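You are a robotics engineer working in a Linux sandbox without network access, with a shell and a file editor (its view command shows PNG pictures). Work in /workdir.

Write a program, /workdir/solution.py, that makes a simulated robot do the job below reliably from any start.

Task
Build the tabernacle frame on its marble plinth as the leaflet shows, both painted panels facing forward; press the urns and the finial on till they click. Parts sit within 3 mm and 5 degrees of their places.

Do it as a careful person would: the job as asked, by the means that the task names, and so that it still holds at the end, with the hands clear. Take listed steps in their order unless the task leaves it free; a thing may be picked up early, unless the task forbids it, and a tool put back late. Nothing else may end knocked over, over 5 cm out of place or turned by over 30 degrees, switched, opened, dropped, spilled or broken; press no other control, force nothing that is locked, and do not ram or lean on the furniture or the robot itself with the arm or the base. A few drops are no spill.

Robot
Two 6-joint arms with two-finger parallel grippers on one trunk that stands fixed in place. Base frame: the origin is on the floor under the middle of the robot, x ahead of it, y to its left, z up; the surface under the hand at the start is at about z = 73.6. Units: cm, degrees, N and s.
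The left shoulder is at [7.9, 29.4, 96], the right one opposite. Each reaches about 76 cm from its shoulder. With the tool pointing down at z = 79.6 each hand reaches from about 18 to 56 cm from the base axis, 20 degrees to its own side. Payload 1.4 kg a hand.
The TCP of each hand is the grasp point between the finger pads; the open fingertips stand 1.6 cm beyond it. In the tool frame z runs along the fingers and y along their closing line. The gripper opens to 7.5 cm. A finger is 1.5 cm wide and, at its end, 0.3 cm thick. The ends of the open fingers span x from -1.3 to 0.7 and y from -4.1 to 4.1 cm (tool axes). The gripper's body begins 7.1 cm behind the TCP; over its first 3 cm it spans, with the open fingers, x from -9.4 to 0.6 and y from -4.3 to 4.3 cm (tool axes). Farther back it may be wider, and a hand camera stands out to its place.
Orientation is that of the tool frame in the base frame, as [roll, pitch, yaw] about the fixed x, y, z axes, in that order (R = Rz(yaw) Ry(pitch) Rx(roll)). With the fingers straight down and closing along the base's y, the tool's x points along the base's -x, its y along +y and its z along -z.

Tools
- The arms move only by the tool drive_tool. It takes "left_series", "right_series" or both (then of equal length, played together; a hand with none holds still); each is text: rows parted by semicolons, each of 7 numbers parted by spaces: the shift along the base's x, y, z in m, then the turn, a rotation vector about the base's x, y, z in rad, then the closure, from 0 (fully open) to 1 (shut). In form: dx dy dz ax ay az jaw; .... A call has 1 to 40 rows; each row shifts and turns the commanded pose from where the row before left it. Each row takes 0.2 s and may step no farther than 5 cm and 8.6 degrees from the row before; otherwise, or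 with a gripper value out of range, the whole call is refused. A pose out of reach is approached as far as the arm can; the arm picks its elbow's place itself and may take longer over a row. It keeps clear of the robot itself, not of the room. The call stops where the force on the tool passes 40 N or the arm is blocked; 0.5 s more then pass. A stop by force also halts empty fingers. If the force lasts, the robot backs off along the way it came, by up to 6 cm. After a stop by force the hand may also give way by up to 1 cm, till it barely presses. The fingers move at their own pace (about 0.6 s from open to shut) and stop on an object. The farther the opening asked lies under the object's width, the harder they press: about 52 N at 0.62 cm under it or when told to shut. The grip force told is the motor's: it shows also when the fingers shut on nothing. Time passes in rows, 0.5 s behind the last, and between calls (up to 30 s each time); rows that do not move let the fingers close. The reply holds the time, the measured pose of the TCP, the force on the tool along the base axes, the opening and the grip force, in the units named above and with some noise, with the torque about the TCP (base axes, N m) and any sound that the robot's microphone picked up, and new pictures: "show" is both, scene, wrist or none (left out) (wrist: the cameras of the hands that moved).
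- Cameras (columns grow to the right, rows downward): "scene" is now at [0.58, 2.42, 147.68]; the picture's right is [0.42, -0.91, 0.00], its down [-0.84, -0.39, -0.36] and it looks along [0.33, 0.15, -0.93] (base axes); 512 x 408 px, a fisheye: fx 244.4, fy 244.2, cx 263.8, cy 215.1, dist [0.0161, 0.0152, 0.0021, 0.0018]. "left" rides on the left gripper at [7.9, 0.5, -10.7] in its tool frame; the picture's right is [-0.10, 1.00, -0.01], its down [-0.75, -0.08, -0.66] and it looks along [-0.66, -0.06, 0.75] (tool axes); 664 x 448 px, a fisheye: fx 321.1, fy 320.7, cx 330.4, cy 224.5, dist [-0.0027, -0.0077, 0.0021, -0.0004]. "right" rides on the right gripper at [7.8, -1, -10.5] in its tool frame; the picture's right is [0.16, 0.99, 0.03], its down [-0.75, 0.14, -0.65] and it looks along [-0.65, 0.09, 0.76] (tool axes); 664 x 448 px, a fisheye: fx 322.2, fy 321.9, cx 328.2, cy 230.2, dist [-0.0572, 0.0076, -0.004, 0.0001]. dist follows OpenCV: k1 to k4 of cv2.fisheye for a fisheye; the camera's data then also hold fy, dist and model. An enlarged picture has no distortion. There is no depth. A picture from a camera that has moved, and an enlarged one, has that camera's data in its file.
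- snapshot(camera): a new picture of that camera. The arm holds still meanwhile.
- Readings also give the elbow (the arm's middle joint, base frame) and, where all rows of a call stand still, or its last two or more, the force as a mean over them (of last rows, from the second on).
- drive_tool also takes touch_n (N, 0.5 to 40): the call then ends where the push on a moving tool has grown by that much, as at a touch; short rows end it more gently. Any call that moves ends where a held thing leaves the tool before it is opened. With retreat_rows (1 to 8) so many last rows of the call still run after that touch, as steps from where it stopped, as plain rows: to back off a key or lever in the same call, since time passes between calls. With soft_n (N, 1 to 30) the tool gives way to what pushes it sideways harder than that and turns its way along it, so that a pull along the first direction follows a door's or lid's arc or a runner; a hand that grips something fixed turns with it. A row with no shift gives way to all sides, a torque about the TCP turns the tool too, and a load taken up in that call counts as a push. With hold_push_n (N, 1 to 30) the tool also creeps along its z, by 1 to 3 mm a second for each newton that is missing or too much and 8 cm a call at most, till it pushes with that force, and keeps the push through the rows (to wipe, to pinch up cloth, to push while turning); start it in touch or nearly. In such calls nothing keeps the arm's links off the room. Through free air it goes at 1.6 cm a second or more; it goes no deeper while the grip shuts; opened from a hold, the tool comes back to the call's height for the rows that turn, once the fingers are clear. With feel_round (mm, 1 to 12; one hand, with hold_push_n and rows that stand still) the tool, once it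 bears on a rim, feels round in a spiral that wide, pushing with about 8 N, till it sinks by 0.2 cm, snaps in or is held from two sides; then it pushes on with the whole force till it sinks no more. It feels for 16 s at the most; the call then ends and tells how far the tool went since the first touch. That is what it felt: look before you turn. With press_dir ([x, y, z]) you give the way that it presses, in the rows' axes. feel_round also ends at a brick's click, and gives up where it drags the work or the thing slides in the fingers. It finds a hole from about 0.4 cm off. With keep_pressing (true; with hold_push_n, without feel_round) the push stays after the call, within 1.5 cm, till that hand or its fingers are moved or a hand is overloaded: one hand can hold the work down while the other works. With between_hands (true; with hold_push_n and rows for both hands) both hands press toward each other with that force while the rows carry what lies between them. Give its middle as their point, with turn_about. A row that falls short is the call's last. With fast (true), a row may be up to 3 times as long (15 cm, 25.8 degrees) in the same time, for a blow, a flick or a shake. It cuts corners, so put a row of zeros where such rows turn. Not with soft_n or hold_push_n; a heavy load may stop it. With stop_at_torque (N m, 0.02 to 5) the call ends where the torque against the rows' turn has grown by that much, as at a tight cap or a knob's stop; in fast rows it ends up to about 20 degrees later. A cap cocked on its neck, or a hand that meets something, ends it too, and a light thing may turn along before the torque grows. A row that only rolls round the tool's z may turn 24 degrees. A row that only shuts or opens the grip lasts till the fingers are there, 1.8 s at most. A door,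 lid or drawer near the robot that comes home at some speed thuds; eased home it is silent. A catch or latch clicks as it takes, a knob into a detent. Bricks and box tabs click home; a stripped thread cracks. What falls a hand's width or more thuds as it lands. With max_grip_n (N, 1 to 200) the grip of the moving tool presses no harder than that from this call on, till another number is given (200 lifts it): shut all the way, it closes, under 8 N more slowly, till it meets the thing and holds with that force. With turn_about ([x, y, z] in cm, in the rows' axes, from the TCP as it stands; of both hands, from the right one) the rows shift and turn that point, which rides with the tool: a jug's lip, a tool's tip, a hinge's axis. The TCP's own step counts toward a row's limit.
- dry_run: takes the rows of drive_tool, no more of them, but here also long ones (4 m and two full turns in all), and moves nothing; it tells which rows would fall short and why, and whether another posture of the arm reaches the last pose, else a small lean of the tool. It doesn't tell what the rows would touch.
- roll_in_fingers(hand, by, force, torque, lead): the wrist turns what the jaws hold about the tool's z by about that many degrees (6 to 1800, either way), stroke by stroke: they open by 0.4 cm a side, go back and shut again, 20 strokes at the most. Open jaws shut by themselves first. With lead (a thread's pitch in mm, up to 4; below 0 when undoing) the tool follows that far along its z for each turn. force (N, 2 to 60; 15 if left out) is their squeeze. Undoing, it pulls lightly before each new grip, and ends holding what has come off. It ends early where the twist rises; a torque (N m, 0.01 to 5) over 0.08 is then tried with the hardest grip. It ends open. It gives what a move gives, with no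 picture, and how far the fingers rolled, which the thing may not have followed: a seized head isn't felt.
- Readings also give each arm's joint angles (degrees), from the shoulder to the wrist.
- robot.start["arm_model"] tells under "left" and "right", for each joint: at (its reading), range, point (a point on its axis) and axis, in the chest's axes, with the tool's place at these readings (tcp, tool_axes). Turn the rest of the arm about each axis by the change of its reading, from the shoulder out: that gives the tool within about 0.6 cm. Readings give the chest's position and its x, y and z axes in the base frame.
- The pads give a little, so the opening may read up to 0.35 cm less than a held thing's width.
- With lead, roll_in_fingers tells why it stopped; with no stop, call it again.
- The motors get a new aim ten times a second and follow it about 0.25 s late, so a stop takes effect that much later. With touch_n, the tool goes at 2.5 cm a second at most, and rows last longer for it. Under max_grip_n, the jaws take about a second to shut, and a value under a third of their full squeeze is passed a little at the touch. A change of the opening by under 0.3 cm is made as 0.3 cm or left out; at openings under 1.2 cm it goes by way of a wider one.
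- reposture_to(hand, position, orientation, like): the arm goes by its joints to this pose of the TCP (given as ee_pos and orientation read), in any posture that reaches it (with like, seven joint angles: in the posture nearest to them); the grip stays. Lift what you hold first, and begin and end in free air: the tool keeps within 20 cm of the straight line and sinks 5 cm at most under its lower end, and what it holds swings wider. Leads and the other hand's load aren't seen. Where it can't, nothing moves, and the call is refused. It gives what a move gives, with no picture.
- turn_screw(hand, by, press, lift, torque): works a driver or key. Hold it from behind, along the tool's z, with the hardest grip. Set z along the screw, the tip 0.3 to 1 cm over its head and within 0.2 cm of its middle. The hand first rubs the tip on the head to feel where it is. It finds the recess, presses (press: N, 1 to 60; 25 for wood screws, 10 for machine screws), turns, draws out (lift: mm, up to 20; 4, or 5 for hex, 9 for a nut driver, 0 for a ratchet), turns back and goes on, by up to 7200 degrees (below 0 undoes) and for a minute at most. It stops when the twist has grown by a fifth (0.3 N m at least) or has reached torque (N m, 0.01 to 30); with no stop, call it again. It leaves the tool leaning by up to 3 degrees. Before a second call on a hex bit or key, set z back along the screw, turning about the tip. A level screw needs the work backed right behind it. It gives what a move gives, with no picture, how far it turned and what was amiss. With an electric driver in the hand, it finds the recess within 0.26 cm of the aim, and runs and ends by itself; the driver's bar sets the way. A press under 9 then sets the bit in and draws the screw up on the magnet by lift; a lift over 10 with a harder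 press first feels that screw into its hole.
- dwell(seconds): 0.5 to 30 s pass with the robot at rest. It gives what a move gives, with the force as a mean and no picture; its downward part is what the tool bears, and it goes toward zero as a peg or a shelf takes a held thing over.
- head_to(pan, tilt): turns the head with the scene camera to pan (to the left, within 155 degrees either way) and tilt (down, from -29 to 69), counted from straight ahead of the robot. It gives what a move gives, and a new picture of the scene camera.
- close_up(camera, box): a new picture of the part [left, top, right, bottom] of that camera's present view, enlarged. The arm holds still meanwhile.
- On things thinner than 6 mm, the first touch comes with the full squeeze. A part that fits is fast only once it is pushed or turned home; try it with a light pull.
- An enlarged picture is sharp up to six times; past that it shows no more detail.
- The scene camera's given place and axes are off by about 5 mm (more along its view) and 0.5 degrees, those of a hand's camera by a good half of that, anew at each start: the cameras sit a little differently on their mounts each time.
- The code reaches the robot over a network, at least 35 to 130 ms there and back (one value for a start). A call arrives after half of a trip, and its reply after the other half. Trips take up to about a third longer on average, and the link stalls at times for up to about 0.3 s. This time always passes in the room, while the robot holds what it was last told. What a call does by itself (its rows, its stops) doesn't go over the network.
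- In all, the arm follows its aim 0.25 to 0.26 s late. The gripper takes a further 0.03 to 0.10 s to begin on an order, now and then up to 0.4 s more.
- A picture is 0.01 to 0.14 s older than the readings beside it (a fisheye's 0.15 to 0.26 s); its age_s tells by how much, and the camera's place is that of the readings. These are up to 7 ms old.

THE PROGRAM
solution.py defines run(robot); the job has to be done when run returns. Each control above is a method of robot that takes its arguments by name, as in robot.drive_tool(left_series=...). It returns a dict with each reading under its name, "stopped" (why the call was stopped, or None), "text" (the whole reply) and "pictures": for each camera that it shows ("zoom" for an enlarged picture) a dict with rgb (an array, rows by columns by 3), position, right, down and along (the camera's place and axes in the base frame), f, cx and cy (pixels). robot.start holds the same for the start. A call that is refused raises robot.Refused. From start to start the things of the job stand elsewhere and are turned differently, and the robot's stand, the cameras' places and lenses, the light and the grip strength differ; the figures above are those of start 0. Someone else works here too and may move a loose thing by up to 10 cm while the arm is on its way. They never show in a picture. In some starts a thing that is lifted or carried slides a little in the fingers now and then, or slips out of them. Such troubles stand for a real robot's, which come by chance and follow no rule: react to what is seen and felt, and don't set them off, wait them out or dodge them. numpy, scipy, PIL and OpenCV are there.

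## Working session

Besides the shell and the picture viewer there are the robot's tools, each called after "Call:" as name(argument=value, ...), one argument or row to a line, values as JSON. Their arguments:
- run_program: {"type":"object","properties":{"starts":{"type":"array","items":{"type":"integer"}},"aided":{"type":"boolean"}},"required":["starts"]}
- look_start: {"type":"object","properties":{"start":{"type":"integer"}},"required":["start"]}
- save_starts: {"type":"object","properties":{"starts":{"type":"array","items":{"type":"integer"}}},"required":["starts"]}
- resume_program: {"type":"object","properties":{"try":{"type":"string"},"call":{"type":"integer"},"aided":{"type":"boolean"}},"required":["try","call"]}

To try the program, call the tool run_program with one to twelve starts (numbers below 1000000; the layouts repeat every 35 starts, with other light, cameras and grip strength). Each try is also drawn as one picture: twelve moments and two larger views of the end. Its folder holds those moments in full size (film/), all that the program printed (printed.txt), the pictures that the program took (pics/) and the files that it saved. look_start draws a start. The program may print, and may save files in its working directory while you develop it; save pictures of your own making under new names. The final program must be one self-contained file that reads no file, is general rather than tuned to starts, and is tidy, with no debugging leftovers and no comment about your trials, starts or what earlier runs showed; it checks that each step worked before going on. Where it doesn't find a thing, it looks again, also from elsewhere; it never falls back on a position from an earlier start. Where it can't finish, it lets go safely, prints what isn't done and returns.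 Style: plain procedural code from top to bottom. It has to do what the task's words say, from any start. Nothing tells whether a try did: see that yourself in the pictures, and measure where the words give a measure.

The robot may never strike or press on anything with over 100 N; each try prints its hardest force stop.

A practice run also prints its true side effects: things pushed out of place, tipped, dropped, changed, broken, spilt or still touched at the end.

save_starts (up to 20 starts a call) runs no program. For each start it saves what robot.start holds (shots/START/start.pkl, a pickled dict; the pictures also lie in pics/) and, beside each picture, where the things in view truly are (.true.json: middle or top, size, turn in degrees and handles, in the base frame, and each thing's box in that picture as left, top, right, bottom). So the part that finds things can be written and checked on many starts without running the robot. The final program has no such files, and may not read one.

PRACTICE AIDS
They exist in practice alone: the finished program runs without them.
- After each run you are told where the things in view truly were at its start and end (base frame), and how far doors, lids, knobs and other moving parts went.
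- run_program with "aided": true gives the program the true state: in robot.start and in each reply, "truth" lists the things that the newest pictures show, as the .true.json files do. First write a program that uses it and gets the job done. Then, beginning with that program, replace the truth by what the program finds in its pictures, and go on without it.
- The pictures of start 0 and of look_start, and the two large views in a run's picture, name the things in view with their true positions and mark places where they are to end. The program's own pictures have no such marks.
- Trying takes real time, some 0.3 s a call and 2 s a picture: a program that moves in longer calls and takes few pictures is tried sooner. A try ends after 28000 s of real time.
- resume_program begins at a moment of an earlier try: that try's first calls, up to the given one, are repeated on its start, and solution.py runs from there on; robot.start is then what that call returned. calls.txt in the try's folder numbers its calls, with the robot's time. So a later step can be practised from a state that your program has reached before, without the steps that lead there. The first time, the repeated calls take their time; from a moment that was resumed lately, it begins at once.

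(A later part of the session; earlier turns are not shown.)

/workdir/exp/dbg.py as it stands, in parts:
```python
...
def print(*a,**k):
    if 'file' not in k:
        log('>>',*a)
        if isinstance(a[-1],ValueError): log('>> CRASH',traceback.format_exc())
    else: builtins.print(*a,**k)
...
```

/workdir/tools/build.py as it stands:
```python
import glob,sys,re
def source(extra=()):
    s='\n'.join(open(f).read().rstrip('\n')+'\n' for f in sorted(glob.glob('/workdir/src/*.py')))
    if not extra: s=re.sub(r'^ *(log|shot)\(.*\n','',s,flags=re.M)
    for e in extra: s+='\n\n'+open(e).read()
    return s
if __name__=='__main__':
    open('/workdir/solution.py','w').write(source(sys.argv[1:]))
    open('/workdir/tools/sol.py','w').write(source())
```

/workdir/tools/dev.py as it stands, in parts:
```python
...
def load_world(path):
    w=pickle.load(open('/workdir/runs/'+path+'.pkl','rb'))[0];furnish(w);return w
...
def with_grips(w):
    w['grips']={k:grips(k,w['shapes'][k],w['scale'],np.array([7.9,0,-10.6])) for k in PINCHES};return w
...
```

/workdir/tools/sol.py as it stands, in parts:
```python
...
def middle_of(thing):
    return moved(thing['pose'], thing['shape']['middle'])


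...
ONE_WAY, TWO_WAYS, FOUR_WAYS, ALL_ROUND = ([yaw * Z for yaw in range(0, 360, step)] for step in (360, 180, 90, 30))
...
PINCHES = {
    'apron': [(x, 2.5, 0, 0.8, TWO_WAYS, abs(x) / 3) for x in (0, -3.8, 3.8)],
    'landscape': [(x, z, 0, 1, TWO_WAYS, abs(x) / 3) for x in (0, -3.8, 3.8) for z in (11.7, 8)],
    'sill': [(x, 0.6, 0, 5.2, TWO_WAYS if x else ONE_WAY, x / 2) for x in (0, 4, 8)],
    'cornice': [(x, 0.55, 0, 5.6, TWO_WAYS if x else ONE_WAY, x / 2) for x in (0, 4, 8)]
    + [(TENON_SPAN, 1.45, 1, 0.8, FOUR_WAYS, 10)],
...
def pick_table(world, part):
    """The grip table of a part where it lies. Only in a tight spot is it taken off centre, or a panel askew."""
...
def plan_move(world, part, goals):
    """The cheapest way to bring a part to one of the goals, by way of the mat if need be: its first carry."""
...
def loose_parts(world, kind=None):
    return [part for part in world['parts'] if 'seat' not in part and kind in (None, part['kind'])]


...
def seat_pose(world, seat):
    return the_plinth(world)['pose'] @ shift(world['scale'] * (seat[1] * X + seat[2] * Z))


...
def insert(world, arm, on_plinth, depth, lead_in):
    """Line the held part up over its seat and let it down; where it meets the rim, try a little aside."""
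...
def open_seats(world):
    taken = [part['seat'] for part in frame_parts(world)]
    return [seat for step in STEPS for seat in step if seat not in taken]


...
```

```bash
cd /workdir && cat src/85_skill.py
```

```text
# ---------------------------------------------------------------- picking and placing

SHUT = 0.3
LIGHT_GRIP, FULL_GRIP = 5, 200
FAIR_LIKENESS, GOOD_LIKENESS = 0.35, 0.5

# Where to try a part on its seat: how far along the line of sight, where the camera is least sure, and across it.
TRIES = [(0, 0), (0.16, 0), (0, 0.15), (-0.16, 0), (0, -0.15), (0.32, 0), (0.16, 0.16), (0.16, -0.16), (-0.32, 0),
         (-0.16, 0.16), (-0.16, -0.16), (0, 0.3), (0, -0.3)]
LOW_ENOUGH = {'capital': 0.7, 'urn': 0.4, 'finial': 0.4}


def fingers(arm):
    return [{'shape': FINGER_SHAPES[side], 'pose': tool_pose(arm) @ shift(side * (arm['width'] / 2 + 0.12) * Y)}
            for side in ENDS]


def see_held(world, arm, view, guesses=()):
    """Find how the part sits in the fingers, and how well its edges fit; the less expected a pose, the better it must fit."""
    part, tool, camera, mount = arm['held'], tool_pose(arm), view['camera'], true_mount(arm)
    things = blockers(world) + fingers(arm)
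    views = [dict(view, balls=without_fingers(view['balls']))] + glance(world, part, things)

    def refit(expected, handicap, slip=np.eye(4)):
        part['pose'], camera['pose'] = tool @ slip @ expected, tool @ mount
        sliding = [freedom([part], tool[:3, 3], [0.2, 0.1, 0.2], [1, 3, 1], tool[:3, :3])] if handicap else []
        fit(views, [part], things, [camera_freedom(view, part)] + sliding, CLOSE_FIT)
        change = mount @ inverse(camera['pose']) @ part['pose'] @ inverse(expected)
        handicap += min(length(change[:3, 3]) / 10 + length(turn_between(np.eye(4), change)) / 120, 0.18)
        score = likeness(world, views, part, without(things, part)) - handicap
        return score, agreement(views, [part], things)[0], part['pose'], camera['pose']

    tried = [refit(part['in_hand'], 0), refit(part['in_hand'], 0.03)]
    tried += [refit(guess, 0.03 if k else -0.07) for k, guess in enumerate(guesses)]
    if best(tried)[1] < 0.75:
        slips = [shift([x, 0, z]) @ turn(tilt * Y) for x in (-0.7, 0, 0.7) for z in (-0.6, 0, 0.6, 1.2)
                 for tilt in (-12, 0, 12)] + [turn(end * tilt) for end in ENDS for tilt in (12 * X, 12 * Z, 26 * Y)]
        tried += [refit(part['in_hand'], 0.12 / len(views), slip) for slip in slips]
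    _, matched, part['pose'], camera['pose'] = best(tried)
    part['in_hand'] = mount @ inverse(camera['pose']) @ part['pose']
    trim_to(arm, camera)
    log('  views', [np.array(agreement([v], [part], things)) for v in views], np.array([t[0] for t in tried[:6]]), len(tried))
    shot(views, world['parts'], part['kind'])
    if arm['width'] < SHUT:
        raise Setback('the %s has slipped out' % part['kind'])
    return matched


def draw_up(world, arm):
    """Pull upward with a slowly growing force till the hand has risen; a plain lift would also pull inward."""
    joints, start = arm['joints'], tool_pose(arm)[:3, 3]
    lead = overdrive(arm, joints, start, Z + 0.15 * unit(start - arm['foot']))
    for newtons in np.arange(1.5, 9, 0.5):
        drive(world, arm, link_poses(arm, joints + np.outer(newtons - np.array([0.3, 0.15, 0, 0]), lead))[-1], True)
        log('    draw', newtons, tool_pose(arm)[:3, 3] - start, arm['width'])
        if tool_pose(arm)[2, 3] - start[2] > 2.7:
            break


def close_on(world, arm, part, grip, width):
    """Shut the fingers; gives the part's likely poses in them, from squared up by the pads to as askew as it stood.

    A panel that is taken askew is drawn from its rack under a light grip, as a hard one would wedge it there.
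    """
    in_hand = max(inverse(tool_pose(arm)) @ part['pose'] @ symmetries(part['kind']), key=lambda at: np.trace(at @ grip))
    askew = in_hand @ grip
    slant = angle(askew[:3, 1], Y)
    gently = slant > 2.5 and part['kind'] in PANELS
    set_opening(world, arm, 0, max_grip_n=LIGHT_GRIP if gently else FULL_GRIP)
    if not -0.45 < arm['width'] + 0.15 - width < 0.45 + slant / 12:
        raise Setback('the fingers missed the %s' % part['kind'])
    guesses = [shift(-askew[1, 3] * Y) @ turn(share * np.degrees(np.cross(askew[:3, 1], Y))) @ in_hand
               for share in np.linspace(1, 0, int(slant / 5) + 1)]
    part['in_hand'], arm['held'], arm['pressed'] = guesses[0], part, part if part['kind'] in PRESSED else None
    carry_along(arm)
    if gently:
        draw_up(world, arm)
    return guesses


def pick_up(world, move):
    """Take a part and lift it; tells whether things still lay as the move was planned for."""
    part, arm, count = move['part'], move['arm'], len(world['parts'])
    approach = inverse(part['pose']) @ move['tool']
    arm['opening'] = opening_for(move['width'])
    travel_to(world, arm, move['tool'] @ shift(-BACK_OFF * Z))
    view = look(world, arm)
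    if not still_there(world, view, part):
        forget(world, part)
    forget_gone(world, view, [other for other in without(loose_parts(world), part)
                              if length(middle_of(other) - eye_of(view)) < 30])
    if world['ghosts']:
        find_parts(world, view)
        if len(world['parts']) < count:
            raise Setback('a part is not where it was')
        world['ghosts'] = []
        return False
    home_in(world, arm, part['pose'] @ approach @ shift(-BACK_OFF * Z), 0.5)
    home_in(world, arm, part['pose'] @ approach @ shift(-0.4 * Z), 0.4)
    still_there(world, look(world, arm), part)
    home_in(world, arm, part['pose'] @ approach, 0.15)
    take(world, arm, part, move['grip'], move['width'])
    return True


def take(world, arm, part, grip, width):
    """Grip a part and lift it, and see that it has come along and how it sits in the fingers."""
    stood, height, racked = part['pose'], middle_of(part)[2], part['kind'] in PANELS
    guesses = close_on(world, arm, part, grip, width)
    lift(world, arm, height + LIFT - middle_of(part)[2])
    set_opening(world, arm, 0, max_grip_n=FULL_GRIP)
    view = look(world, arm)
    see_held(world, arm, view, guesses + [inverse(tool_pose(arm)) @ stood] * racked)
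    if racked and middle_of(part)[2] < height + 1.7:
        home_in(world, arm, shift((height - middle_of(part)[2]) * Z) @ tool_pose(arm), 0.4)
        let_go(world, arm)
        raise Setback('the %s did not come along' % part['kind'])


def lift(world, arm, height):
    """Raise the held part; where it does not come along, leave it."""
    start = tool_pose(arm)
    targets = np.array([shift(height * Z + back * unit(arm['foot'] - start[:3, 3])) @ start for back in (0, 0.5, 1, 2, 3)])
    try:
        home_in(world, arm, targets[np.minimum(joints_for(arm, targets)[1], 0).argmax()], 0.8)
    except Setback:
        if arm['width'] > SHUT and (tool_pose(arm) - start)[2, 3] < 1:
            let_go(world, arm)
        raise


def lower(world, arm, goal, depth):
    """Let the held part straight down, shaking it where it catches; gives the height at which it stays."""
    part = arm['held']
    height = (part['pose'] - goal)[2, 3]
    tool, lowest = shift(-height * Z) @ tool_pose(arm), 0 if part['kind'] in SLIDE else -0.4
    for _ in range(8):
        aim, before = max(min(height, depth) - 0.8, lowest), min(height, depth - 0.2)
        glide(world, arm, shift(aim * Z) @ tool, 0.4, touching=True)
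        log('    low %.2f'%aim, (part['pose'] - goal)[:3, 3], turn_between(goal, part['pose']).round(1), arm['force'].round())
        if max(aim + 0.35, 0.2) < (part['pose'] - goal)[2, 3] < depth - 0.15 + 0.3 * (part['kind'] in ('pedestal', 'base')):
            wiggle(world, arm, shift(aim * Z) @ tool)
            log('    wig     ', (part['pose'] - goal)[:3, 3], turn_between(goal, part['pose']).round(1), arm['force'].round())
        height = (part['pose'] - goal)[2, 3]
        if aim == lowest or height > before - 0.15:
            break
    return height


def let_go(world, arm):
    """Open a little for the part to settle, then further; a tilted hand rises as it draws back."""
    glide(world, arm, tool_pose(arm))
    arm['held'] = None
    for opening in (arm['width'] + 0.65, opening_for(arm['width'])):
        set_opening(world, arm, opening, max_grip_n=FULL_GRIP)
    tool = tool_pose(arm)
    way = [tool @ shift(min(1.5 * back, 1.3) * tool[2, 0] * X - back * Z) for back in np.linspace(0, BACK_OFF, 10)]
    last = len(way) - 1 - np.minimum(joints_for(arm, np.array(way[::-1]))[1], -1).argmax()
    drive(world, arm, readings_for(arm, way[:last] + [way[last]] * 3))


def touch_down(world, arm, most):
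    """Go on downward till the held part is borne, and let go."""
    tool = tool_pose(arm)
    for depth in np.arange(0.9, most, 0.4):
        glide(world, arm, shift(-depth * Z) @ tool, 0.4, touching=True)
        if (tool - tool_pose(arm))[2, 3] < 0.95 * depth - 0.2:
            break
    let_go(world, arm)


def set_down(world, arm, place):
    """Put the held part on the mat."""
    part = arm['held']
    travel_to(world, arm, shift(LIFT * Z) @ place @ inverse(part['in_hand']))
    doubt = 0.6 if see_held(world, arm, look(world, arm)) > 0.55 else 3
    home_in(world, arm, shift(doubt * Z) @ place @ inverse(part['in_hand']), 0.3)
    touch_down(world, arm, doubt + 2)
    part['pose'] = settled(world, part['shape'], place[:3, :3], middle_of(part))
    if not still_there(world, look(world, arm, [part]), part):
        raise Setback('the %s did not stay where it was put' % part['kind'])


def insert(world, arm, on_plinth, depth, lead_in):
    """Line the held part up over its seat and let it down; where it meets the rim, try a little aside."""
    part, plinth = arm['held'], the_plinth(world)
    anchor = plinth['pose']

    def tool_for(offset):
        return shift(offset) @ plinth['pose'] @ on_plinth @ inverse(part['in_hand'])

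    def check_grip():
        joints, room = joints_for(arm, approaches(tool_for(0 * Z))[:4])
        apart = arm_gaps(arm, arm_balls(arm, joints, arm['width']), obstacles(world, part), 1)
        if room.min() < -1 or apart.min() < -0.3:
            raise Setback('the grip on the %s no longer suits its seat' % part['kind'])

    def see_both():
        move_along(frame_parts(world), anchor @ inverse(plinth['pose']))
        view = look(world, arm)
        if see_held(world, arm, view) < 0.5:
            raise Setback('the %s has turned in the fingers' % part['kind'])
        if not see_frame(world, view, screens(world, arm)):
            raise Setback('the frame is not where it was')
        check_grip()

    check_grip()
    travel_to(world, arm, tool_for(LIFT * Z + lead_in))
    see_both()
    anchor = plinth['pose']
    swoop(world, arm, tool_for((depth + 0.9) * Z + lead_in / 2), lead_in)
    see_both()
    sight = heading((part['pose'] - tool_pose(arm) @ arm['mount'])[:3, 3])
    for count, (along, across) in enumerate(TRIES):
        aside = moved(turn(sight * Z), [along + 0.08 * (part['kind'] in PRESSED), across, 0])
        hover = aside + (depth + 0.45) * Z
        for share in (1, 0.7, 0.5, 0.5):
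            swoop(world, arm, between(tool_pose(arm), tool_for(hover), [share])[0], lead_in)
            see_both()
            goal = plinth['pose'] @ on_plinth
            miss = (part['pose'] - goal)[:3, 3] - hover
            log('    hov', aside, miss, turn_between(goal, part['pose']).round(1), 'sight %.0f' % sight)
            if length(miss[:2]) + abs(turn_between(goal, part['pose'])[2]) * part['shape']['size'][0] / 200 < 0.1:
                break
        low_enough = max(LOW_ENOUGH.get(part['kind'], 0.27), min(0.27 + 0.1 * count, depth - 0.35, 0.6))
        if lower(world, arm, goal, depth) < low_enough or part.get('clicked'):
            return
        glide(world, arm, tool_for(hover), 0.5, touching=True)
    raise Setback('the %s does not go onto its seat' % part['kind'])


def seating(world, hand_views, part, home, seat):
    """How well the pictures show a part that was let go, and whether it then sits on its seat, not perched or leaning."""
    part['pose'], things, tried = home, blockers(world), []
    scene_views = glance(world, part, things)
    if agreement(hand_views + scene_views, [part], things)[1] < 5 * part['shape']['radius']:
        return FAIR_LIKENESS, True
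    rise, lean = seat[3] * world['scale'], np.degrees(min(seat[3] / part['shape']['size'][0], 0.25))
    faults = [shift(height * Z) @ turn(tilt * Y) for height, tilt in ((rise, 0), (rise / 2, lean), (rise / 2, -lean))]
    faults += [turn(end * 9 * X) for end in ENDS if part['kind'] == 'landscape']
    for faulty, offset in enumerate([np.eye(4)] + faults):
        part['pose'], views = home @ offset, [dict(view, camera=dict(view['camera'])) for view in hand_views]
        free = freedom([part], part['pose'][:3, 3], *((0.3, 6) if faulty else ([0.06, 0.06, 0.04], 1)))
        fit(views + scene_views, [part], things, [free, *map(camera_freedom, views)], CLOSE_FIT[not faulty:])
        score = likeness(world, views + scene_views, part, without(things, part))
        tried.append((score - 0.2 * bool(faulty), part['pose']))
    score, part['pose'] = best(tried)
    log('   seen', np.array([t[0] for t in tried]), middle_of(part) - middle_of(dict(part, pose=home)), turn_between(home, part['pose']), len(hand_views), len(scene_views))
    shot(hand_views + scene_views, world['parts'], 'after')
    astray = length(middle_of(part) - moved(home, part['shape']['middle']))
    return score, astray < 0.4 and angle(part['pose'][:3, 2], Z) < 5


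def seat_part(world, arm, place, seat):
    part, plinth = arm['held'], the_plinth(world)
    on_plinth, slide = inverse(plinth['pose']) @ place, SLIDE.get(part['kind'], 0)
    clear_of_apron = 0.7 * np.sign(seat[1]) * plinth['pose'][:3, 0] * (part['kind'] == 'pedestal')
    try:
        insert(world, arm, on_plinth, seat[3] * world['scale'] - slide, clear_of_apron)
    except Setback as why:
        if arm['width'] > SHUT or length((part['pose'] - place)[:3, 3]) > LIFT + 1:
            glide(world, arm, shift(clear_of_apron) @ tool_pose(arm))
            raise
        print('Over its seat:', why)
    let_go(world, arm)
    home = shift(-slide * Z) @ plinth['pose'] @ on_plinth
    score, seated = seating(world, [look(world, arm, [part])], part, home, seat)
    if score < GOOD_LIKENESS or not seated:
        park(world, arm)
        score, seated = seating(world, [], part, home, seat)
    if score < FAIR_LIKENESS or not seated:
        raise Setback('the %s does not sit on its seat' % part['kind'])
    part['pose'], part['seat'] = home, seat


def press_home(world, part):
    """Grip a seated part and push it straight down, harder and harder till it clicks."""
    part['presses'] = part.get('presses', 0) + 1
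    arm, tool, width = plan_press(world, part)
    grip, arm['opening'] = inverse(part['pose']) @ tool, opening_for(width)
    park(world, other_arm(world, arm))
    world['failures'].append(tool)
    travel_to(world, arm, tool @ shift(-BACK_OFF * Z))
    if not see_frame(world, look(world, arm), blockers(world)):
        raise Setback('the frame is not where it was')
    home = part['pose']
    home_in(world, arm, home @ grip, 0.15)
    close_on(world, arm, part, grip, width)
    tool = tool_pose(arm)

    def push(newtons, sunk, touching):
        joints = solve_joints(arm, readings_for(arm, [shift(-depth * Z) @ tool for depth in sunk]))[0]
        lead = np.array(newtons)[:, None] * overdrive(arm, joints, home[:3, 3])
        drive(world, arm, link_poses(arm, joints + lead)[-1], touching)

    try:
        for force in range(6, HARDEST_PUSH + 1, 3):
            push([force - 2, force - 1, force, force, force], [(tool - tool_pose(arm))[2, 3]], True)
            log('    press', force, (part['pose'] - home)[:3, 3], turn_between(tool, tool_pose(arm)).round(1), arm['force'].round(1))
            if part.get('clicked'):
                break
        push(np.linspace(force, 0.5, 10), np.linspace((tool - tool_pose(arm))[2, 3], 0.1, 10), False)
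    finally:
        arm['held'], part['pose'] = None, home
    let_go(world, arm)
    if not part.get('clicked'):
        raise Setback('the %s has not clicked on' % part['kind'])
    world['failures'].pop()


def put_away(world, arm):
    """Put the held part down wherever its present grip allows."""
    part, side = arm['held'], int(arm is world['arms'][1])
    grip = [inverse(part['in_hand'])[None], np.array([arm['width']]), None]
    hanging = turn_between(np.eye(4), DOWN @ part['in_hand'])
    for rest in RESTS[part['kind']] + [hanging]:
        tables = [grip_table(world, part, shift(0.5 * Z) @ at, grip) for at in free_places(world, part, 5, [rest])]
        worth, tool = best([(-np.inf, None)] + [(-costs[side, 0] - grudges(world, tools[side, 0]), tools[side, 0])
                                                for costs, tools in tables])
        if np.isfinite(worth):
            world['failures'].append(tool)
            set_down(world, arm, shift(-0.5 * Z) @ tool @ part['in_hand'])
            world['failures'].pop()
            return
    raise Setback('there is no room to put the %s down' % part['kind'])
```

```bash
cd /workdir && cat src/90_run.py src/65_move.py
```

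```text
# ---------------------------------------------------------------- the job

def open_seats(world):
    taken = [part['seat'] for part in frame_parts(world)]
    return [seat for step in STEPS for seat in step if seat not in taken]


def unpressed(world):
    return [part for part in frame_parts(world) if part['kind'] in PRESSED and not part.get('clicked')]


def to_press(world):
    return [part for part in unpressed(world) if part.get('presses', 0) < 4]


def advance(world, seat):
    """Make one carry toward filling a seat. A tool pose counts among the failures till its step has worked."""
    kind = seat[0]
    parts = loose_parts(world, kind)
    if not parts or 'plinth' in missing_kinds(world):
        raise Setback('the %s is not in sight' % ('plinth' if parts else kind))
    if kind in PANELS and not parts[0].get('faced'):
        check_face(world, parts[0])
    move = plan_rescue(world) or plan_step(world, seat)
    park(world, other_arm(world, move['arm']))
    world['failures'].append(move['tool'])
    if pick_up(world, move):
        world['failures'][-1] = move['place'] @ move['grip']
        if move['final']:
            seat_part(world, move['arm'], move['place'], seat)
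        else:
            set_down(world, move['arm'], move['place'])
    world['failures'].pop()


def free_hands(world):
    """Put down what a hand still holds, and open and raise a hand that has shut on something else or on nothing."""
    for arm in world['arms']:
        if arm['opening'] == 0:
            glide(world, arm, tool_pose(arm))
            if arm['held'] and arm['width'] > SHUT:
                lift(world, arm, 2.5)
                see_held(world, arm, look(world, arm))
                put_away(world, arm)
            else:
                world['parts'] = without(world['parts'], arm['held'])
                let_go(world, arm)


def attempt(step, *arguments):
    """Do a step, and tell whether it worked."""
    try:
        step(*arguments)
    except (Setback, ValueError) as why:
        print('Setback:', why)
        return False
    return True


def carry_on(world, unsure):
    if unsure:
        free_hands(world)
        take_stock(world)
    if to_press(world):
        press_home(world, to_press(world)[0])
    elif open_seats(world):
        advance(world, open_seats(world)[0])


def work_left(world):
    return 2 * len(open_seats(world)) + len(to_press(world))


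def build(world):
    """Fill the seats in the leaflet's order. After a setback and at the end, see how things stand."""
    least_left, fruitless, unsure = work_left(world), 0, bool(missing_kinds(world))
    while fruitless < 22:
        last_look = not work_left(world)
        unsure = not attempt(carry_on, world, unsure or last_look)
        if last_look and not unsure and not work_left(world):
            return
        fruitless = 0 if work_left(world) < least_left else fruitless + 1 + unsure
        least_left = min(work_left(world), least_left)


def withdraw(world):
    """Leave the hands empty and clear of the work."""
    any(attempt(free_hands, world) for _ in range(3))
    for arm in world['arms']:
        if arm['held']:
            attempt(touch_down, world, arm, (tool_pose(arm) - world['table']['pose'])[2, 3])
        any(attempt(park, world, arm) for _ in range(2))


def run(robot):
    world = {'robot': robot, 'arms': [make_arm(robot.start, name) for name in ('left', 'right')], 'parts': [],
             'ghosts': [], 'failures': [], 'rearward': X, 'chance': np.random.default_rng(0)}
    raised = all(attempt(follow, world, arm, [arm['joints'], PARKED]) for arm in world['arms'])
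    if raised and any(attempt(get_bearings, world, pan) for pan in (5, -3, 13)):
        build(world)
        withdraw(world)
    undone = ['the %s is not in place' % seat[0] for seat in open_seats(world)]
    undone += ['the %s has not clicked on' % part['kind'] for part in unpressed(world)]
    print('Not done: ' + '; '.join(undone) if undone else 'The frame is built.')

# ---------------------------------------------------------------- moving

PARKED = np.array([16.0, -35, 75, 50, 90, 0])
CM_PER_DEGREE = np.array([0.8, 0.8, 0.7, 0.4, 0.3, 0.2])


class Setback(Exception):
    """A step did not work; the message says why."""


def other_arm(world, arm):
    return without(world['arms'], arm)[0]


def present_balls(arm):
    return arm_balls(arm, arm['joints'], arm['width'])


def robot_balls(world):
    return np.vstack([present_balls(arm) for arm in world['arms']])


def obstacles(world, *ignored):
    return without(blockers(world) + world['room'] + world['ghosts'], *ignored)


def arm_gaps(arm, balls, things, most):
    """The distance of each ball beyond the shoulder from the things; the camera's also from its own arm."""
    found = gaps(balls[:, 3:], things, most)
    to_camera = length(balls[:, :15, :3] - balls[:, -1:, :3]) - balls[:, :15, 3] - balls[:, -1:, 3]
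    found[:, -1] = np.minimum(found[:, -1], to_camera.min(1))
    return found


def clearance(world, arm, joints, most):
    held = arm['held']
    balls = arm_balls(arm, joints, max(arm['width'], arm['opening']))
    if held:
        points = np.vstack([held['shape']['edges'][::5, :3], held['shape']['skin'][::13, :3]])
        load = placed_balls(true_links(arm, joints)[-1] @ held['in_hand'], table(points, 0.1))
        balls = np.concatenate([balls[:, :-1], load, balls[:, -1:]], 1)
    return np.minimum(arm_gaps(arm, balls, obstacles(world, held), most).min(1),
                      ball_gaps(balls, present_balls(other_arm(world, arm)), most + 2).min(1) - 2)


def waypoints(world, arm, ends):
    """Joint angles that a path might pass: back and up from its ends, then at random ever wider around it."""
    tools, chance, count = true_links(arm, ends)[-1], world['chance'], 500
    retreats = np.vstack([shift(up * Z) @ tools @ shift(-back * Z) for back in (0, 3, 7, 13) for up in (0, 3, 7, 13)])
    scattered = ends[0] + np.clip(chance.uniform(-0.3, 1.3, (count, 1)), 0, 1) * (ends[1] - ends[0])
    scattered += chance.normal(size=(count, 6)) * np.linspace(2, 25, count)[:, None] / np.sqrt(CM_PER_DEGREE)
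    joints = np.clip(np.vstack([joints_for(arm, retreats[2:])[0], scattered]),
                     np.maximum(arm['limits'][:, 0] + 3, [-90, -90, arm['crook'] + 25, -90, 20, -180]),
                     np.minimum(arm['limits'][:, 1] - 3, [120, 120, 170, 81, 160, 180]))
    return joints[wrist_reach(arm, joints) > 7]


def joint_distances(first, second):
    return cdist(np.atleast_2d(first) * CM_PER_DEGREE, np.atleast_2d(second) * CM_PER_DEGREE)


def joint_line(a, b):
    return np.linspace(a, b, int(joint_distances(a, b)[0, 0] / 1.2) + 3)


def shortest_path(world, arm, nodes, free):
    """A short way from the first node to the second that is free throughout and keeps the hand low."""
    heights = link_poses(arm, nodes)[-1][:, 2, 3] - world['mat']['pose'][2, 3]
    costs, checked = (joint_distances(nodes, nodes) + 5) * (1 + np.add.outer(heights, heights) / 100), set()
    for _ in range(len(nodes)):
        total, before = dijkstra(costs, indices=0, return_predecessors=True)
        if np.isinf(total[1]):
            break
        route = [1]
        while route[0]:
            route.insert(0, before[route[0]])
        for a, b in (pair for pair in zip(route, route[1:]) if pair not in checked):
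            if not free(joint_line(nodes[a], nodes[b])).all():
                costs[a, b] = costs[b, a] = 0
                break
            checked.add((a, b))
        else:
            return list(nodes[route])
    return None


def winding_path(ends, nodes, free):
    """Any free way between the ends, found by growing a tree of routes from each toward the nodes."""
    trees = [[[end]] for end in ends]

    def grow(tree, node):
        route = tree[joint_distances([route[-1] for route in tree], node).argmin()]
        line = joint_line(route[-1], node)
        count = np.append(free(line), False).argmin()
        tree.append(route + [node if count == len(line) else line[count * 2 // 3]])
        return count == len(line)

    for node, side in itertools.product(nodes, (0, 1)):
        grow(trees[side], node)
        if grow(trees[1 - side], trees[side][-1][-1]):
            route, kept = trees[0][-1] + trees[1][-1][-2::-1], [0]
            while kept[-1] < len(route) - 1:
                kept.append(max(k for k in range(kept[-1] + 1, len(route))
                                if k == kept[-1] + 1 or free(joint_line(route[kept[-1]], route[k])).all()))
            return [route[k] for k in kept]
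    return None


def plan_path(world, arm, goal, wanted):
    """Joint angles that lead to the goal, with the wanted margin to everything or as much of it as can be had."""
    ends = np.array([arm['joints'], goal])
    at_ends = clearance(world, arm, ends, wanted + 1) - 0.15
    for margin in (wanted, 1.8, 1, 0.4):

        def free(joints):
            needed = (at_ends + margin / 15 * joint_distances(joints, ends)).min(1)
            return clearance(world, arm, joints, margin + 0.1) >= np.minimum(needed, margin)

        nodes = waypoints(world, arm, ends)
        nodes = nodes[free(nodes)]
        path = shortest_path(world, arm, np.vstack([ends, nodes[:120]]), free) or winding_path(ends, nodes, free)
        if path:
            return path
    raise Setback('no clear way for the %s arm' % arm['name'])


def wrist_reach(arm, joints):
    links = link_poses(arm, joints)
    return dot(links[4][..., :3, 3] - arm['foot'], links[0][..., :3, 0])


def between(start, end, shares):
    offset, twist = (end - start)[:3, 3], turn_between(start, end)
    return [shift(share * offset) @ turn(share * twist, start[:3, 3]) @ start for share in shares]


def short_steps(start, end):
    """The way between two readings, in steps that one row may take."""
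    count = int(max(length((end - start)[:3, 3]) / 4.9, length(turn_between(start, end)) / 8.5)) + 1
    poses = between(start, end, np.linspace(0, 1, count + 1))
    return list(zip(poses, poses[1:]))


def series(steps, opening):
    rows = [[*(b - a)[:3, 3] / 100, *np.radians(turn_between(a, b)), 1 - opening / FULL_OPENING] for a, b in steps]
    return '; '.join(' '.join('%.6f' % value for value in row) for row in rows)


def drive(world, arm, readings, touching=False, **options):
    """Command the arm so that, unhindered, it would give these readings.

    The arm's aim is the reading that its command stands for; after a move in free air that is the actual one.
    """
    robot = world['robot']
    steps = [step for a, b in zip([arm['aim'], *readings], readings) for step in short_steps(a, b)]
    for some in (steps[first:first + 40] for first in range(0, len(steps), 40)):
        try:
            reply = robot.drive_tool(**{arm['name'] + '_series': series(some, arm['opening'])}, **options)
        except robot.Refused as why:
            raise Setback('a move of the %s arm was refused: %s' % (arm['name'], why))
        for each in world['arms']:
            read_arm(each, reply)
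        sound = re.search('heard:.*(snap|click|pop)', reply['text'])
        if sound and arm['pressed']:
            arm['pressed']['clicked'] = sound[1] != 'pop'
        end, cut_short = some[-1][1], reply['stopped'] or 'out of reach' in reply['text']
        astray = not touching and length((end - arm['read'])[:3, 3]) > (2 if cut_short else 4.5)
        arm['aim'] = end if (touching or astray) and not cut_short else arm['read']
        if reply['stopped'] or astray:
            raise Setback('the %s arm was %s' % (arm['name'], reply['stopped'] or 'held up'))


def eased(readings_at, stride, paces=np.ones(9)):
    """Readings along a way given as a function of 0 to 1, with a gentle start and end; paces below 1 slow it."""
    marks = np.linspace(0, 1, len(paces))
    rough = readings_at(marks)
    rows = np.cumsum([0] + [max(length((b - a)[:3, 3]) / stride, length(turn_between(a, b)) / 7, 1e-6) / pace
                            for a, b, pace in zip(rough, rough[1:], np.minimum(paces[1:], paces[:-1]))])
    time = np.linspace(0, 1, int(1.5 * rows[-1]) + 3)[1:]
    return list(readings_at(np.interp(time * time * (3 - 2 * time), rows / rows[-1], marks)))


def follow(world, arm, path):
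    """Move by the joints; as they lag unevenly, go slowly where things are near."""
    readings = []
    for a, b in zip(path, path[1:]):
        paces = np.maximum(clearance(world, arm, joint_line(a, b), 6) / 6, 0.33) if 'room' in world else np.ones(9)
        readings += eased(lambda shares: link_poses(arm, a + shares[:, None] * (b - a))[-1],
                          3 if arm['held'] else 4.4, paces)
    drive(world, arm, readings + readings[-1:])


def travel(world, arm, goal, margin=3):
    arm['trim'] = np.eye(4)
    if np.abs(goal - arm['joints']).max() > 1.5:
        follow(world, arm, plan_path(world, arm, goal, margin))


def travel_to(world, arm, tool):
    arm['trim'] = np.eye(4)
    travel(world, arm, joints_for(arm, tool)[0])


def park(world, arm):
    if np.abs(PARKED - arm['joints']).max() > 6:
        travel(world, arm, PARKED)


def readings_for(arm, tools):
    joints, room = joints_for(arm, np.array([tool_pose(arm), *tools]))
    if room[1:].min() < min(room[0], 0) - 2:
        raise Setback('the %s arm cannot reach that far' % arm['name'])
    return link_poses(arm, joints[1:] + arm['joints'] - joints[0])[-1]


def glide(world, arm, tool, stride=1.5, touching=False):
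    """Move the tool on a straight line."""
    start, end = arm['aim'], readings_for(arm, [tool])[0]
    drive(world, arm, eased(lambda shares: between(start, end, shares), stride) + [end, end], touching)


def home_in(world, arm, tool, within):
    """Go to a nearby pose, and make up for what the joints' friction leaves."""
    misses = [(tool - tool_pose(arm))[:3, 3]]
    while length(misses[-1]) > within and len(misses) < (5 if length(misses[-1]) > 0.5 else 4):
        glide(world, arm, tool)
        misses.append((tool - tool_pose(arm))[:3, 3])
        before, after = length(misses[-2]), misses[-1] @ unit(misses[-2])
        if len(misses) > 2 and min(before, after) > max(0.8, 0.6 * before):
            arm['aim'] = shift(sum(misses[1:])) @ arm['aim']
            glide(world, arm, tool_pose(arm))
            raise Setback('the %s hand is held up' % arm['name'])


def swoop(world, arm, tool, aside):
    """Rise to one side, then come straight down to a pose; from there the tool goes on downward without swerving."""
    across, roll = unit(np.cross(Z, tool[:3, 3] - arm['foot'])), -2 * arm['side'] * np.sign(arm['joints'][5] - 45)
    top = shift(2 * Z + aside + np.copysign(0.6, across @ aside + 1e-6) * across) @ tool @ turn(roll * Z)
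    rising = [shift(aside + height * Z) @ tool for height in (0.3, 1)]
    sinking = [shift(height * Z + np.clip(height - 0.45, 0, 0.8) * aside) @ tool
               for height in (2, 1.7, 1.3, 0.9, 0.55, 0.3, 0.1, 0, 0)]
    drive(world, arm, readings_for(arm, rising + [top, top] + sinking))


def wiggle(world, arm, tool):
    """Shake the tool about a pose in a narrowing spiral."""
    offsets = np.linspace(0.5, 0, 13)[:, None] * np.resize(compass(4), (13, 3))
    drive(world, arm, readings_for(arm, [shift(offset) @ tool for offset in [*offsets, 0 * Z]]), touching=True)


def set_opening(world, arm, opening, **options):
    arm['opening'] = float(np.clip(opening, 0, FULL_OPENING))
    drive(world, arm, [arm['aim']] * 3, **options)
```

```bash
cd /workdir && cat tools/why.py; cat tools/allplan.sh; sed -n 1,80p tools/dev.py; cat src/25_kit.py | head -90
```

```text
# why.py RUN/wNNNN kind : pick/goal table summary + crop
from dev import *
for a in sys.argv[1:]:
    path,kind=a.split(':')
    w=with_grips(load_world(path));w.setdefault('failures',[])
    seat=[s for s in open_seats(w) if s[0]==kind][0]
    for p in loose_parts(w,kind):
        c,t=pick_table(w,p);print(path,kind,middle_of(p),'axis',p['pose'][:3,2],'beyond',beyond_mat(w,middle_of(p)),'pick',np.isfinite(c).sum(1),c.min(1))
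        g=shift(SLIDE.get(kind,0)*Z)@seat_pose(w,seat)
        c2,t2=grip_table(w,p,g,w['grips'][kind]);print('  goal',g[:3,3],np.isfinite(c2).sum(1),c2.min(1),'both',(c+c2).min(1))
        print('  near',[(o['kind'],'seat' in o,middle_of(o).round(1)) for o in w['parts'] if o is not p and gaps(table(middle_of(p),0),[o],9)[0]<8])
cd /workdir; export OMP_NUM_THREADS=1 OPENBLAS_NUM_THREADS=1; (python tools/tplan.py $(seq 0 17) > /tmp/a.txt &  sleep 3; python tools/tplan.py $(seq 18 34) > /tmp/b.txt; wait); cat /tmp/a.txt /tmp/b.txt
import sys,pickle,os,time,json,glob; sys.path.insert(0,'/workdir/tools')
import build; open('/workdir/tools/sol.py','w').write(build.source())
from sol import *
import sol,lay
np.set_printoptions(precision=2,suppress=True,linewidth=200)
KIND={'marble plinth':'plinth','blue pedestal':'pedestal','column base':'base','red column':'column','column capital':'capital','blue apron panel':'apron','gilt sill':'sill','landscape panel':'landscape','blue frieze':'frieze','gilt cornice':'cornice','gilt pediment':'pediment','gilt urn':'urn','red finial':'finial'}
SC=np.load('/workdir/v/scales.npy')*.9955
PIECES=kit_pieces()
def true_things(truth,s):
    out=[]
    for t in truth:
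        if t['tilt'] or t['name'] not in KIND: continue
        k=KIND[t['name']];sh=shape(PIECES[k],SC[s%35])
        out.append(dict(kind=k,shape=sh,pose=shift(t['centre'][:2]+[t['foot_top_z'][0]])@turn(t['yaw']*Z)))
    return out
def rgb_of(view):
    return np.clip(view['rgb']-30,0,255).astype(np.uint8)
def draw(view,things,occ,sc=1):
    im=cv2.resize(rgb_of(view)[...,::-1],None,fx=sc,fy=sc,interpolation=cv2.INTER_CUBIC)
    for t in things:
        p,_,w,_=seen_contour(view,t,occ)
        for u,k in zip(project(view,p),w): cv2.circle(im,tuple(np.round(((u+.5)*sc-.5)*8).astype(int)),4,(0,255,0) if k>.5 else (255,0,255),-1,cv2.LINE_AA,3)
    return im
def sheet(ims,cols,out='/workdir/v/a.png'):
    h=max(i.shape[0] for i in ims);w=max(i.shape[1] for i in ims)
    M=np.zeros((h*((len(ims)+cols-1)//cols),w*cols,3),np.uint8)
    for k,i in enumerate(ims): M[k//cols*h:k//cols*h+i.shape[0],k%cols*w:k%cols*w+i.shape[1]]=i
    cv2.imwrite(out,M)
def label(im,t): 
    im=np.ascontiguousarray(im);cv2.putText(im,str(t),(3,15),0,.5,(0,0,0),3);cv2.putText(im,str(t),(3,15),0,.5,(0,255,0));return im
def load_world(path):
    w=pickle.load(open('/workdir/runs/'+path+'.pkl','rb'))[0];furnish(w);return w
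def load_pic(path):
    p=json.load(open('/workdir/runs/'+path+'.json'));p['rgb']=cv2.imread('/workdir/runs/'+path+'.png')[...,::-1];return p
def pic_at(run,call):
    calls=[l.split() for l in open(f'/workdir/runs/{run}/calls.txt')]
    ids=[int(c[0]) for c in calls if c[3] in('snapshot','close_up','head_to')]
    files=sorted((f for f in glob.glob(f'/workdir/runs/{run}/pics/*.png') if '/000_' not in f),key=lambda f:int(f.split('/')[-1].split('_')[0]))
    return load_pic(files[ids.index(call)-len(ids)][len('/workdir/runs/'):-4])
def with_grips(w):
    w['grips']={k:grips(k,w['shapes'][k],w['scale'],np.array([7.9,0,-10.6])) for k in PINCHES};return w
def view_at(run,c):
    w=load_world('%s/k%04d'%(run,c));p=pic_at(run,c)
    arm=min(w['arms'],key=lambda a:length((a['read']@a['mount'])[:3,3]-p['position']))
    v=locate_hand(w,arm,p);arm['read']=camera_pose(p)@inverse(arm['mount']);arm['joints']=solve_joints(arm,arm['read'])[0];trim_to(arm,v['camera'])
    return w,arm,v

# ---------------------------------------------------------------- the kit
# Nominal sizes. Each part's origin is the middle of its foot, x runs along the frame, -y is the front.

ENDS = (-1, 1)
SPAN, URN_SPAN, TENON_SPAN, HOLE = 7.5, 8.3, 3.4, 0.44


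def peg(foot, top, x=0.0):
    return turned([(0.4, foot), (0.4, top - 0.265), (0.245, top)], PLAIN, x)


def painting(wide, forward, foot, top, paint):
    corners = [(-wide / 2, -forward, foot), (wide / 2, -forward, foot), (wide / 2, -forward, top), (-wide / 2, -forward, top)]
    return piece(patches=marking(corners, -Y, paint)['patches'])


def kit_pieces():
    gable = [(6.4, 0), (6.4, 0.7), (1.05, 3.6), (-1.05, 3.6), (-6.4, 0.7), (-6.4, 0)]
    field = [(4.72, 0.63), (0.3, 2.95), (-0.3, 2.95), (-4.72, 0.63)]
    return {
        'plinth': [block(22, 7.5, 0, 2, MARBLE, 0.05), marking(rectangle(10.94, 0.87, 2), Z)]
        + [block(1.25, 1.25, 2, 3.2, PLAIN, 0.12, end * SPAN) for end in ENDS],
        'landscape': [block(10.6, 1, 0, 13.1, GOLD, 0.05), painting(9.6, 0.5, 2.5, 12.6, PLAIN),
                      painting(8.6, 0.5, 10.2, 12.2, SKY)],
        'sill': [block(20.6, 5.2, 0, 1.2, GOLD, 0.1), marking(rectangle(10.84, 1.19, 1.2), Z)]
        + [bore(HOLE, 1.2, end * SPAN) for end in ENDS] + [bore(HOLE, 0, end * SPAN, -1) for end in ENDS],
        'cornice': [block(21.4, 5.6, 0, 1, GOLD, 0.1)]
        + [block(0.8, 0.8, 1, 1.8, PLAIN, 0.12, end * TENON_SPAN) for end in ENDS]
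        + [bore(HOLE, 1, end * URN_SPAN) for end in ENDS] + [bore(HOLE, 0, end * URN_SPAN, -1) for end in ENDS],
        'frieze': [block(19, 3.8, 0, 2.2, BLUE, 0.1)] + [peg(2.2, 4.1, end * URN_SPAN) for end in ENDS]
        + [bore(HOLE, 0, end * SPAN, -1) for end in ENDS] + [painting(19, end * 1.9, 0, 2.2, PLAIN) for end in ENDS],
        'pediment': [prism([(x, 1.2, z) for x, z in gable], -2.4 * Y, GOLD, 0.08), peg(3.6, 4.5)]
        + [marking([(x, end * 1.21, z) for x, z in field], end * Y, BLUE) for end in ENDS],
        'apron': [block(10.8, 0.8, 0, 3.55, GOLD, 0.05), painting(10.4, 0.4, 0.2, 3.35, BLUE)],
        'column': [turned([(1.06, 0), (0.92, 9.2)], RED), peg(9.2, 11.7), bore(HOLE, 0, up=-1)],
        'pedestal': [block(3.8, 3.8, 0, 3, BLUE, 0.1), peg(3, 5)]
        + [marking([1.91 * n + 1.5 * Z + 1.15 * v for v in (Z, np.cross(Z, n), -Z, np.cross(n, Z))], n, GOLD)
           for n in compass(4)],
        'capital': [turned([(1.03, 0), (1.03, 0.82)], GOLD), block(3, 3, 0.82, 1.6, GOLD, 0.08),
                    bore(HOLE, 1.6), bore(HOLE, 0, up=-1)],
        'base': [turned([(1.52, 0), (1.52, 0.77), (1.3, 0.91), (1.42, 1.23), (1.28, 1.6)], GOLD), peg(1.6, 2.5),
                 bore(HOLE, 0, up=-1)],
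        'urn': [turned([(1.04, 0), (1.04, 0.91), (0.85, 1.2), (1.19, 1.9), (1.19, 2.58), (0.69, 2.89), (0.27, 3.5)],
                       GOLD), bore(0.4, 0, up=-1)],
        'finial': [turned([(0.91, 0), (0.91, 0.97), (1, 1.4), (0.86, 2.09), (0.19, 2.97)], RED), bore(0.4, 0, up=-1)],
    }


# How many there are of each kind, and in how many turns about z it looks the same (0: round).
COUNT = dict(plinth=1, landscape=1, sill=1, cornice=1, frieze=1, pediment=1, apron=1,
             column=2, pedestal=2, capital=2, base=2, urn=2, finial=1)
FOLDS = dict(plinth=2, landscape=1, sill=2, cornice=2, frieze=2, pediment=2, apron=1,
             column=0, pedestal=4, capital=4, base=0, urn=0, finial=0)

# The turns from upright in which each kind can rest, the likeliest first.
RESTS = dict(plinth=[0 * X], landscape=[0 * X, 90 * X, -90 * X], sill=[0 * X, 180 * X, 90 * X],
             cornice=[0 * X, 90 * X, 162 * X], frieze=[0 * X, 90 * X], pediment=[0 * X, 90 * X],
             apron=[0 * X, 90 * X, -90 * X], column=[0 * X, 91 * Y], pedestal=[0 * X, 90 * Y],
             capital=[0 * X, 180 * Y, 90 * Y], base=[0 * X, 92 * Y, 139 * Y], urn=[86 * Y, 0 * X],
             finial=[86 * Y, 0 * X])

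MAT_SIZE, MAT_THICKNESS, MAT_BORDER = np.array([105.7, 53.7]), 0.83, 0.5


def mat_pieces():
    racks = [block(1.31, 0.74, 0, high, PLAIN, 0, x + i * span, y + j * gap)
             for x, y, span, gap, high in ((0, 3.03, 4, 0.84, 1), (32.95, 3.52, 3.8, 0.93, 1.6))
             for i in ENDS for j in ENDS]
    studs = [block(0.6, 0.6, 0, 0.65, PLAIN, 0.15, x, -4.73) for x in (27.47, 34.45)]
    border = marking(rectangle(*MAT_SIZE - 2 * MAT_BORDER, 0), Z)
    return [block(*MAT_SIZE, -MAT_THICKNESS, 0, PLAIN), border], racks + studs


def bulk(*boxes):
    """A shape that only hides and collides, from boxes given by their ranges in x, y and z."""
    return shape([piece([np.array(list(itertools.product(*box)), float) for box in boxes])])


def furnish(world):
    """Build the shapes at the world's scale, and put the fixtures where the mat is."""
    scale, mat, at = world['scale'], world['mat'], world['mat']['pose']
    world['shapes'] = {kind: shape(pieces, scale) for kind, pieces in kit_pieces().items()}
    for part in world['parts']:
        part['shape'] = world['shapes'][part['kind']]
    mat['shape'], racks = (shape(pieces, scale) for pieces in mat_pieces())
    mat['shape']['edges'] = mat['shape']['edges'][::7]
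    world['racks'] = {'shape': racks, 'pose': at}
    wedge = [(x, y, z) for x in (-21.1, 21.1) for y, z in ((-0.2, 0), (16.5, 0), (14.8, 26.6), (16.5, 26.6))]
    world['easel'] = {'shape': shape([piece([np.array(wedge)])]), 'pose': at @ shift(7.2 * scale * Y)}
```

```bash
cd /workdir/tools && cat > /tmp/t.py <<'E'
import sys; sys.path.insert(0,'/workdir/tools')
from dev import *
for pinch,slopes in (([(0, 1.9, 0, 3.8, ONE_WAY, 0)]+[(0, z, 3, 0.8, [yaw * Z for yaw in range(0, 90, 15)], c) for z,c in ((3.9,5),(4.4,8))],[]),):
    sol.PINCHES['pedestal']=pinch
    w=with_grips(load_world('040_start58/w0127'));w.setdefault('failures',[])
    print(len(w['grips']['pedestal'][0]))
    for seat in open_seats(w)[:2]:
      for p in loose_parts(w,'pedestal'):
        t0=time.time()
        c,t=pick_table(w,p);print(middle_of(p),'pick',np.isfinite(c).sum(1),c.min(1))
        m=plan_move(w,p,[seat_pose(w,seat)])
        print(seat,m and (m['cost'],m['arm']['name'],m['final'],m['tool'][:3,3],m['tool'][:3,2],m['grip'][:3,3]),time.time()-t0)
E
OMP_NUM_THREADS=1 python /tmp/t.py
```

```text
427
[ 50.92 -40.64  76.56] pick [  0 270] [ inf 0.39]
('pedestal', -7.5, 2, 1.2) (np.float64(14.756113091163161), 'right', np.True_, array([ 50.07, -40.4 ,  78.77]), array([ 0.68, -0.19, -0.71]), array([-0.44, -0.77,  4.61])) 0.8526489734649658
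[ 79.38 -27.49  76.56] pick [0 0] [inf inf]
('pedestal', -7.5, 2, 1.2) None 0.3091914653778076
[ 50.92 -40.64  76.56] pick [  0 270] [ inf 0.39]
('pedestal', 7.5, 2, 1.2) (np.float64(10.95319327824773), 'right', np.True_, array([ 50.58, -40.73,  76.58]), array([ 0.48,  0.12, -0.87]), array([-0.35,  0.  ,  2.42])) 0.7066810131072998
[ 79.38 -27.49  76.56] pick [0 0] [inf inf]
('pedestal', 7.5, 2, 1.2) None 0.3135693073272705
```

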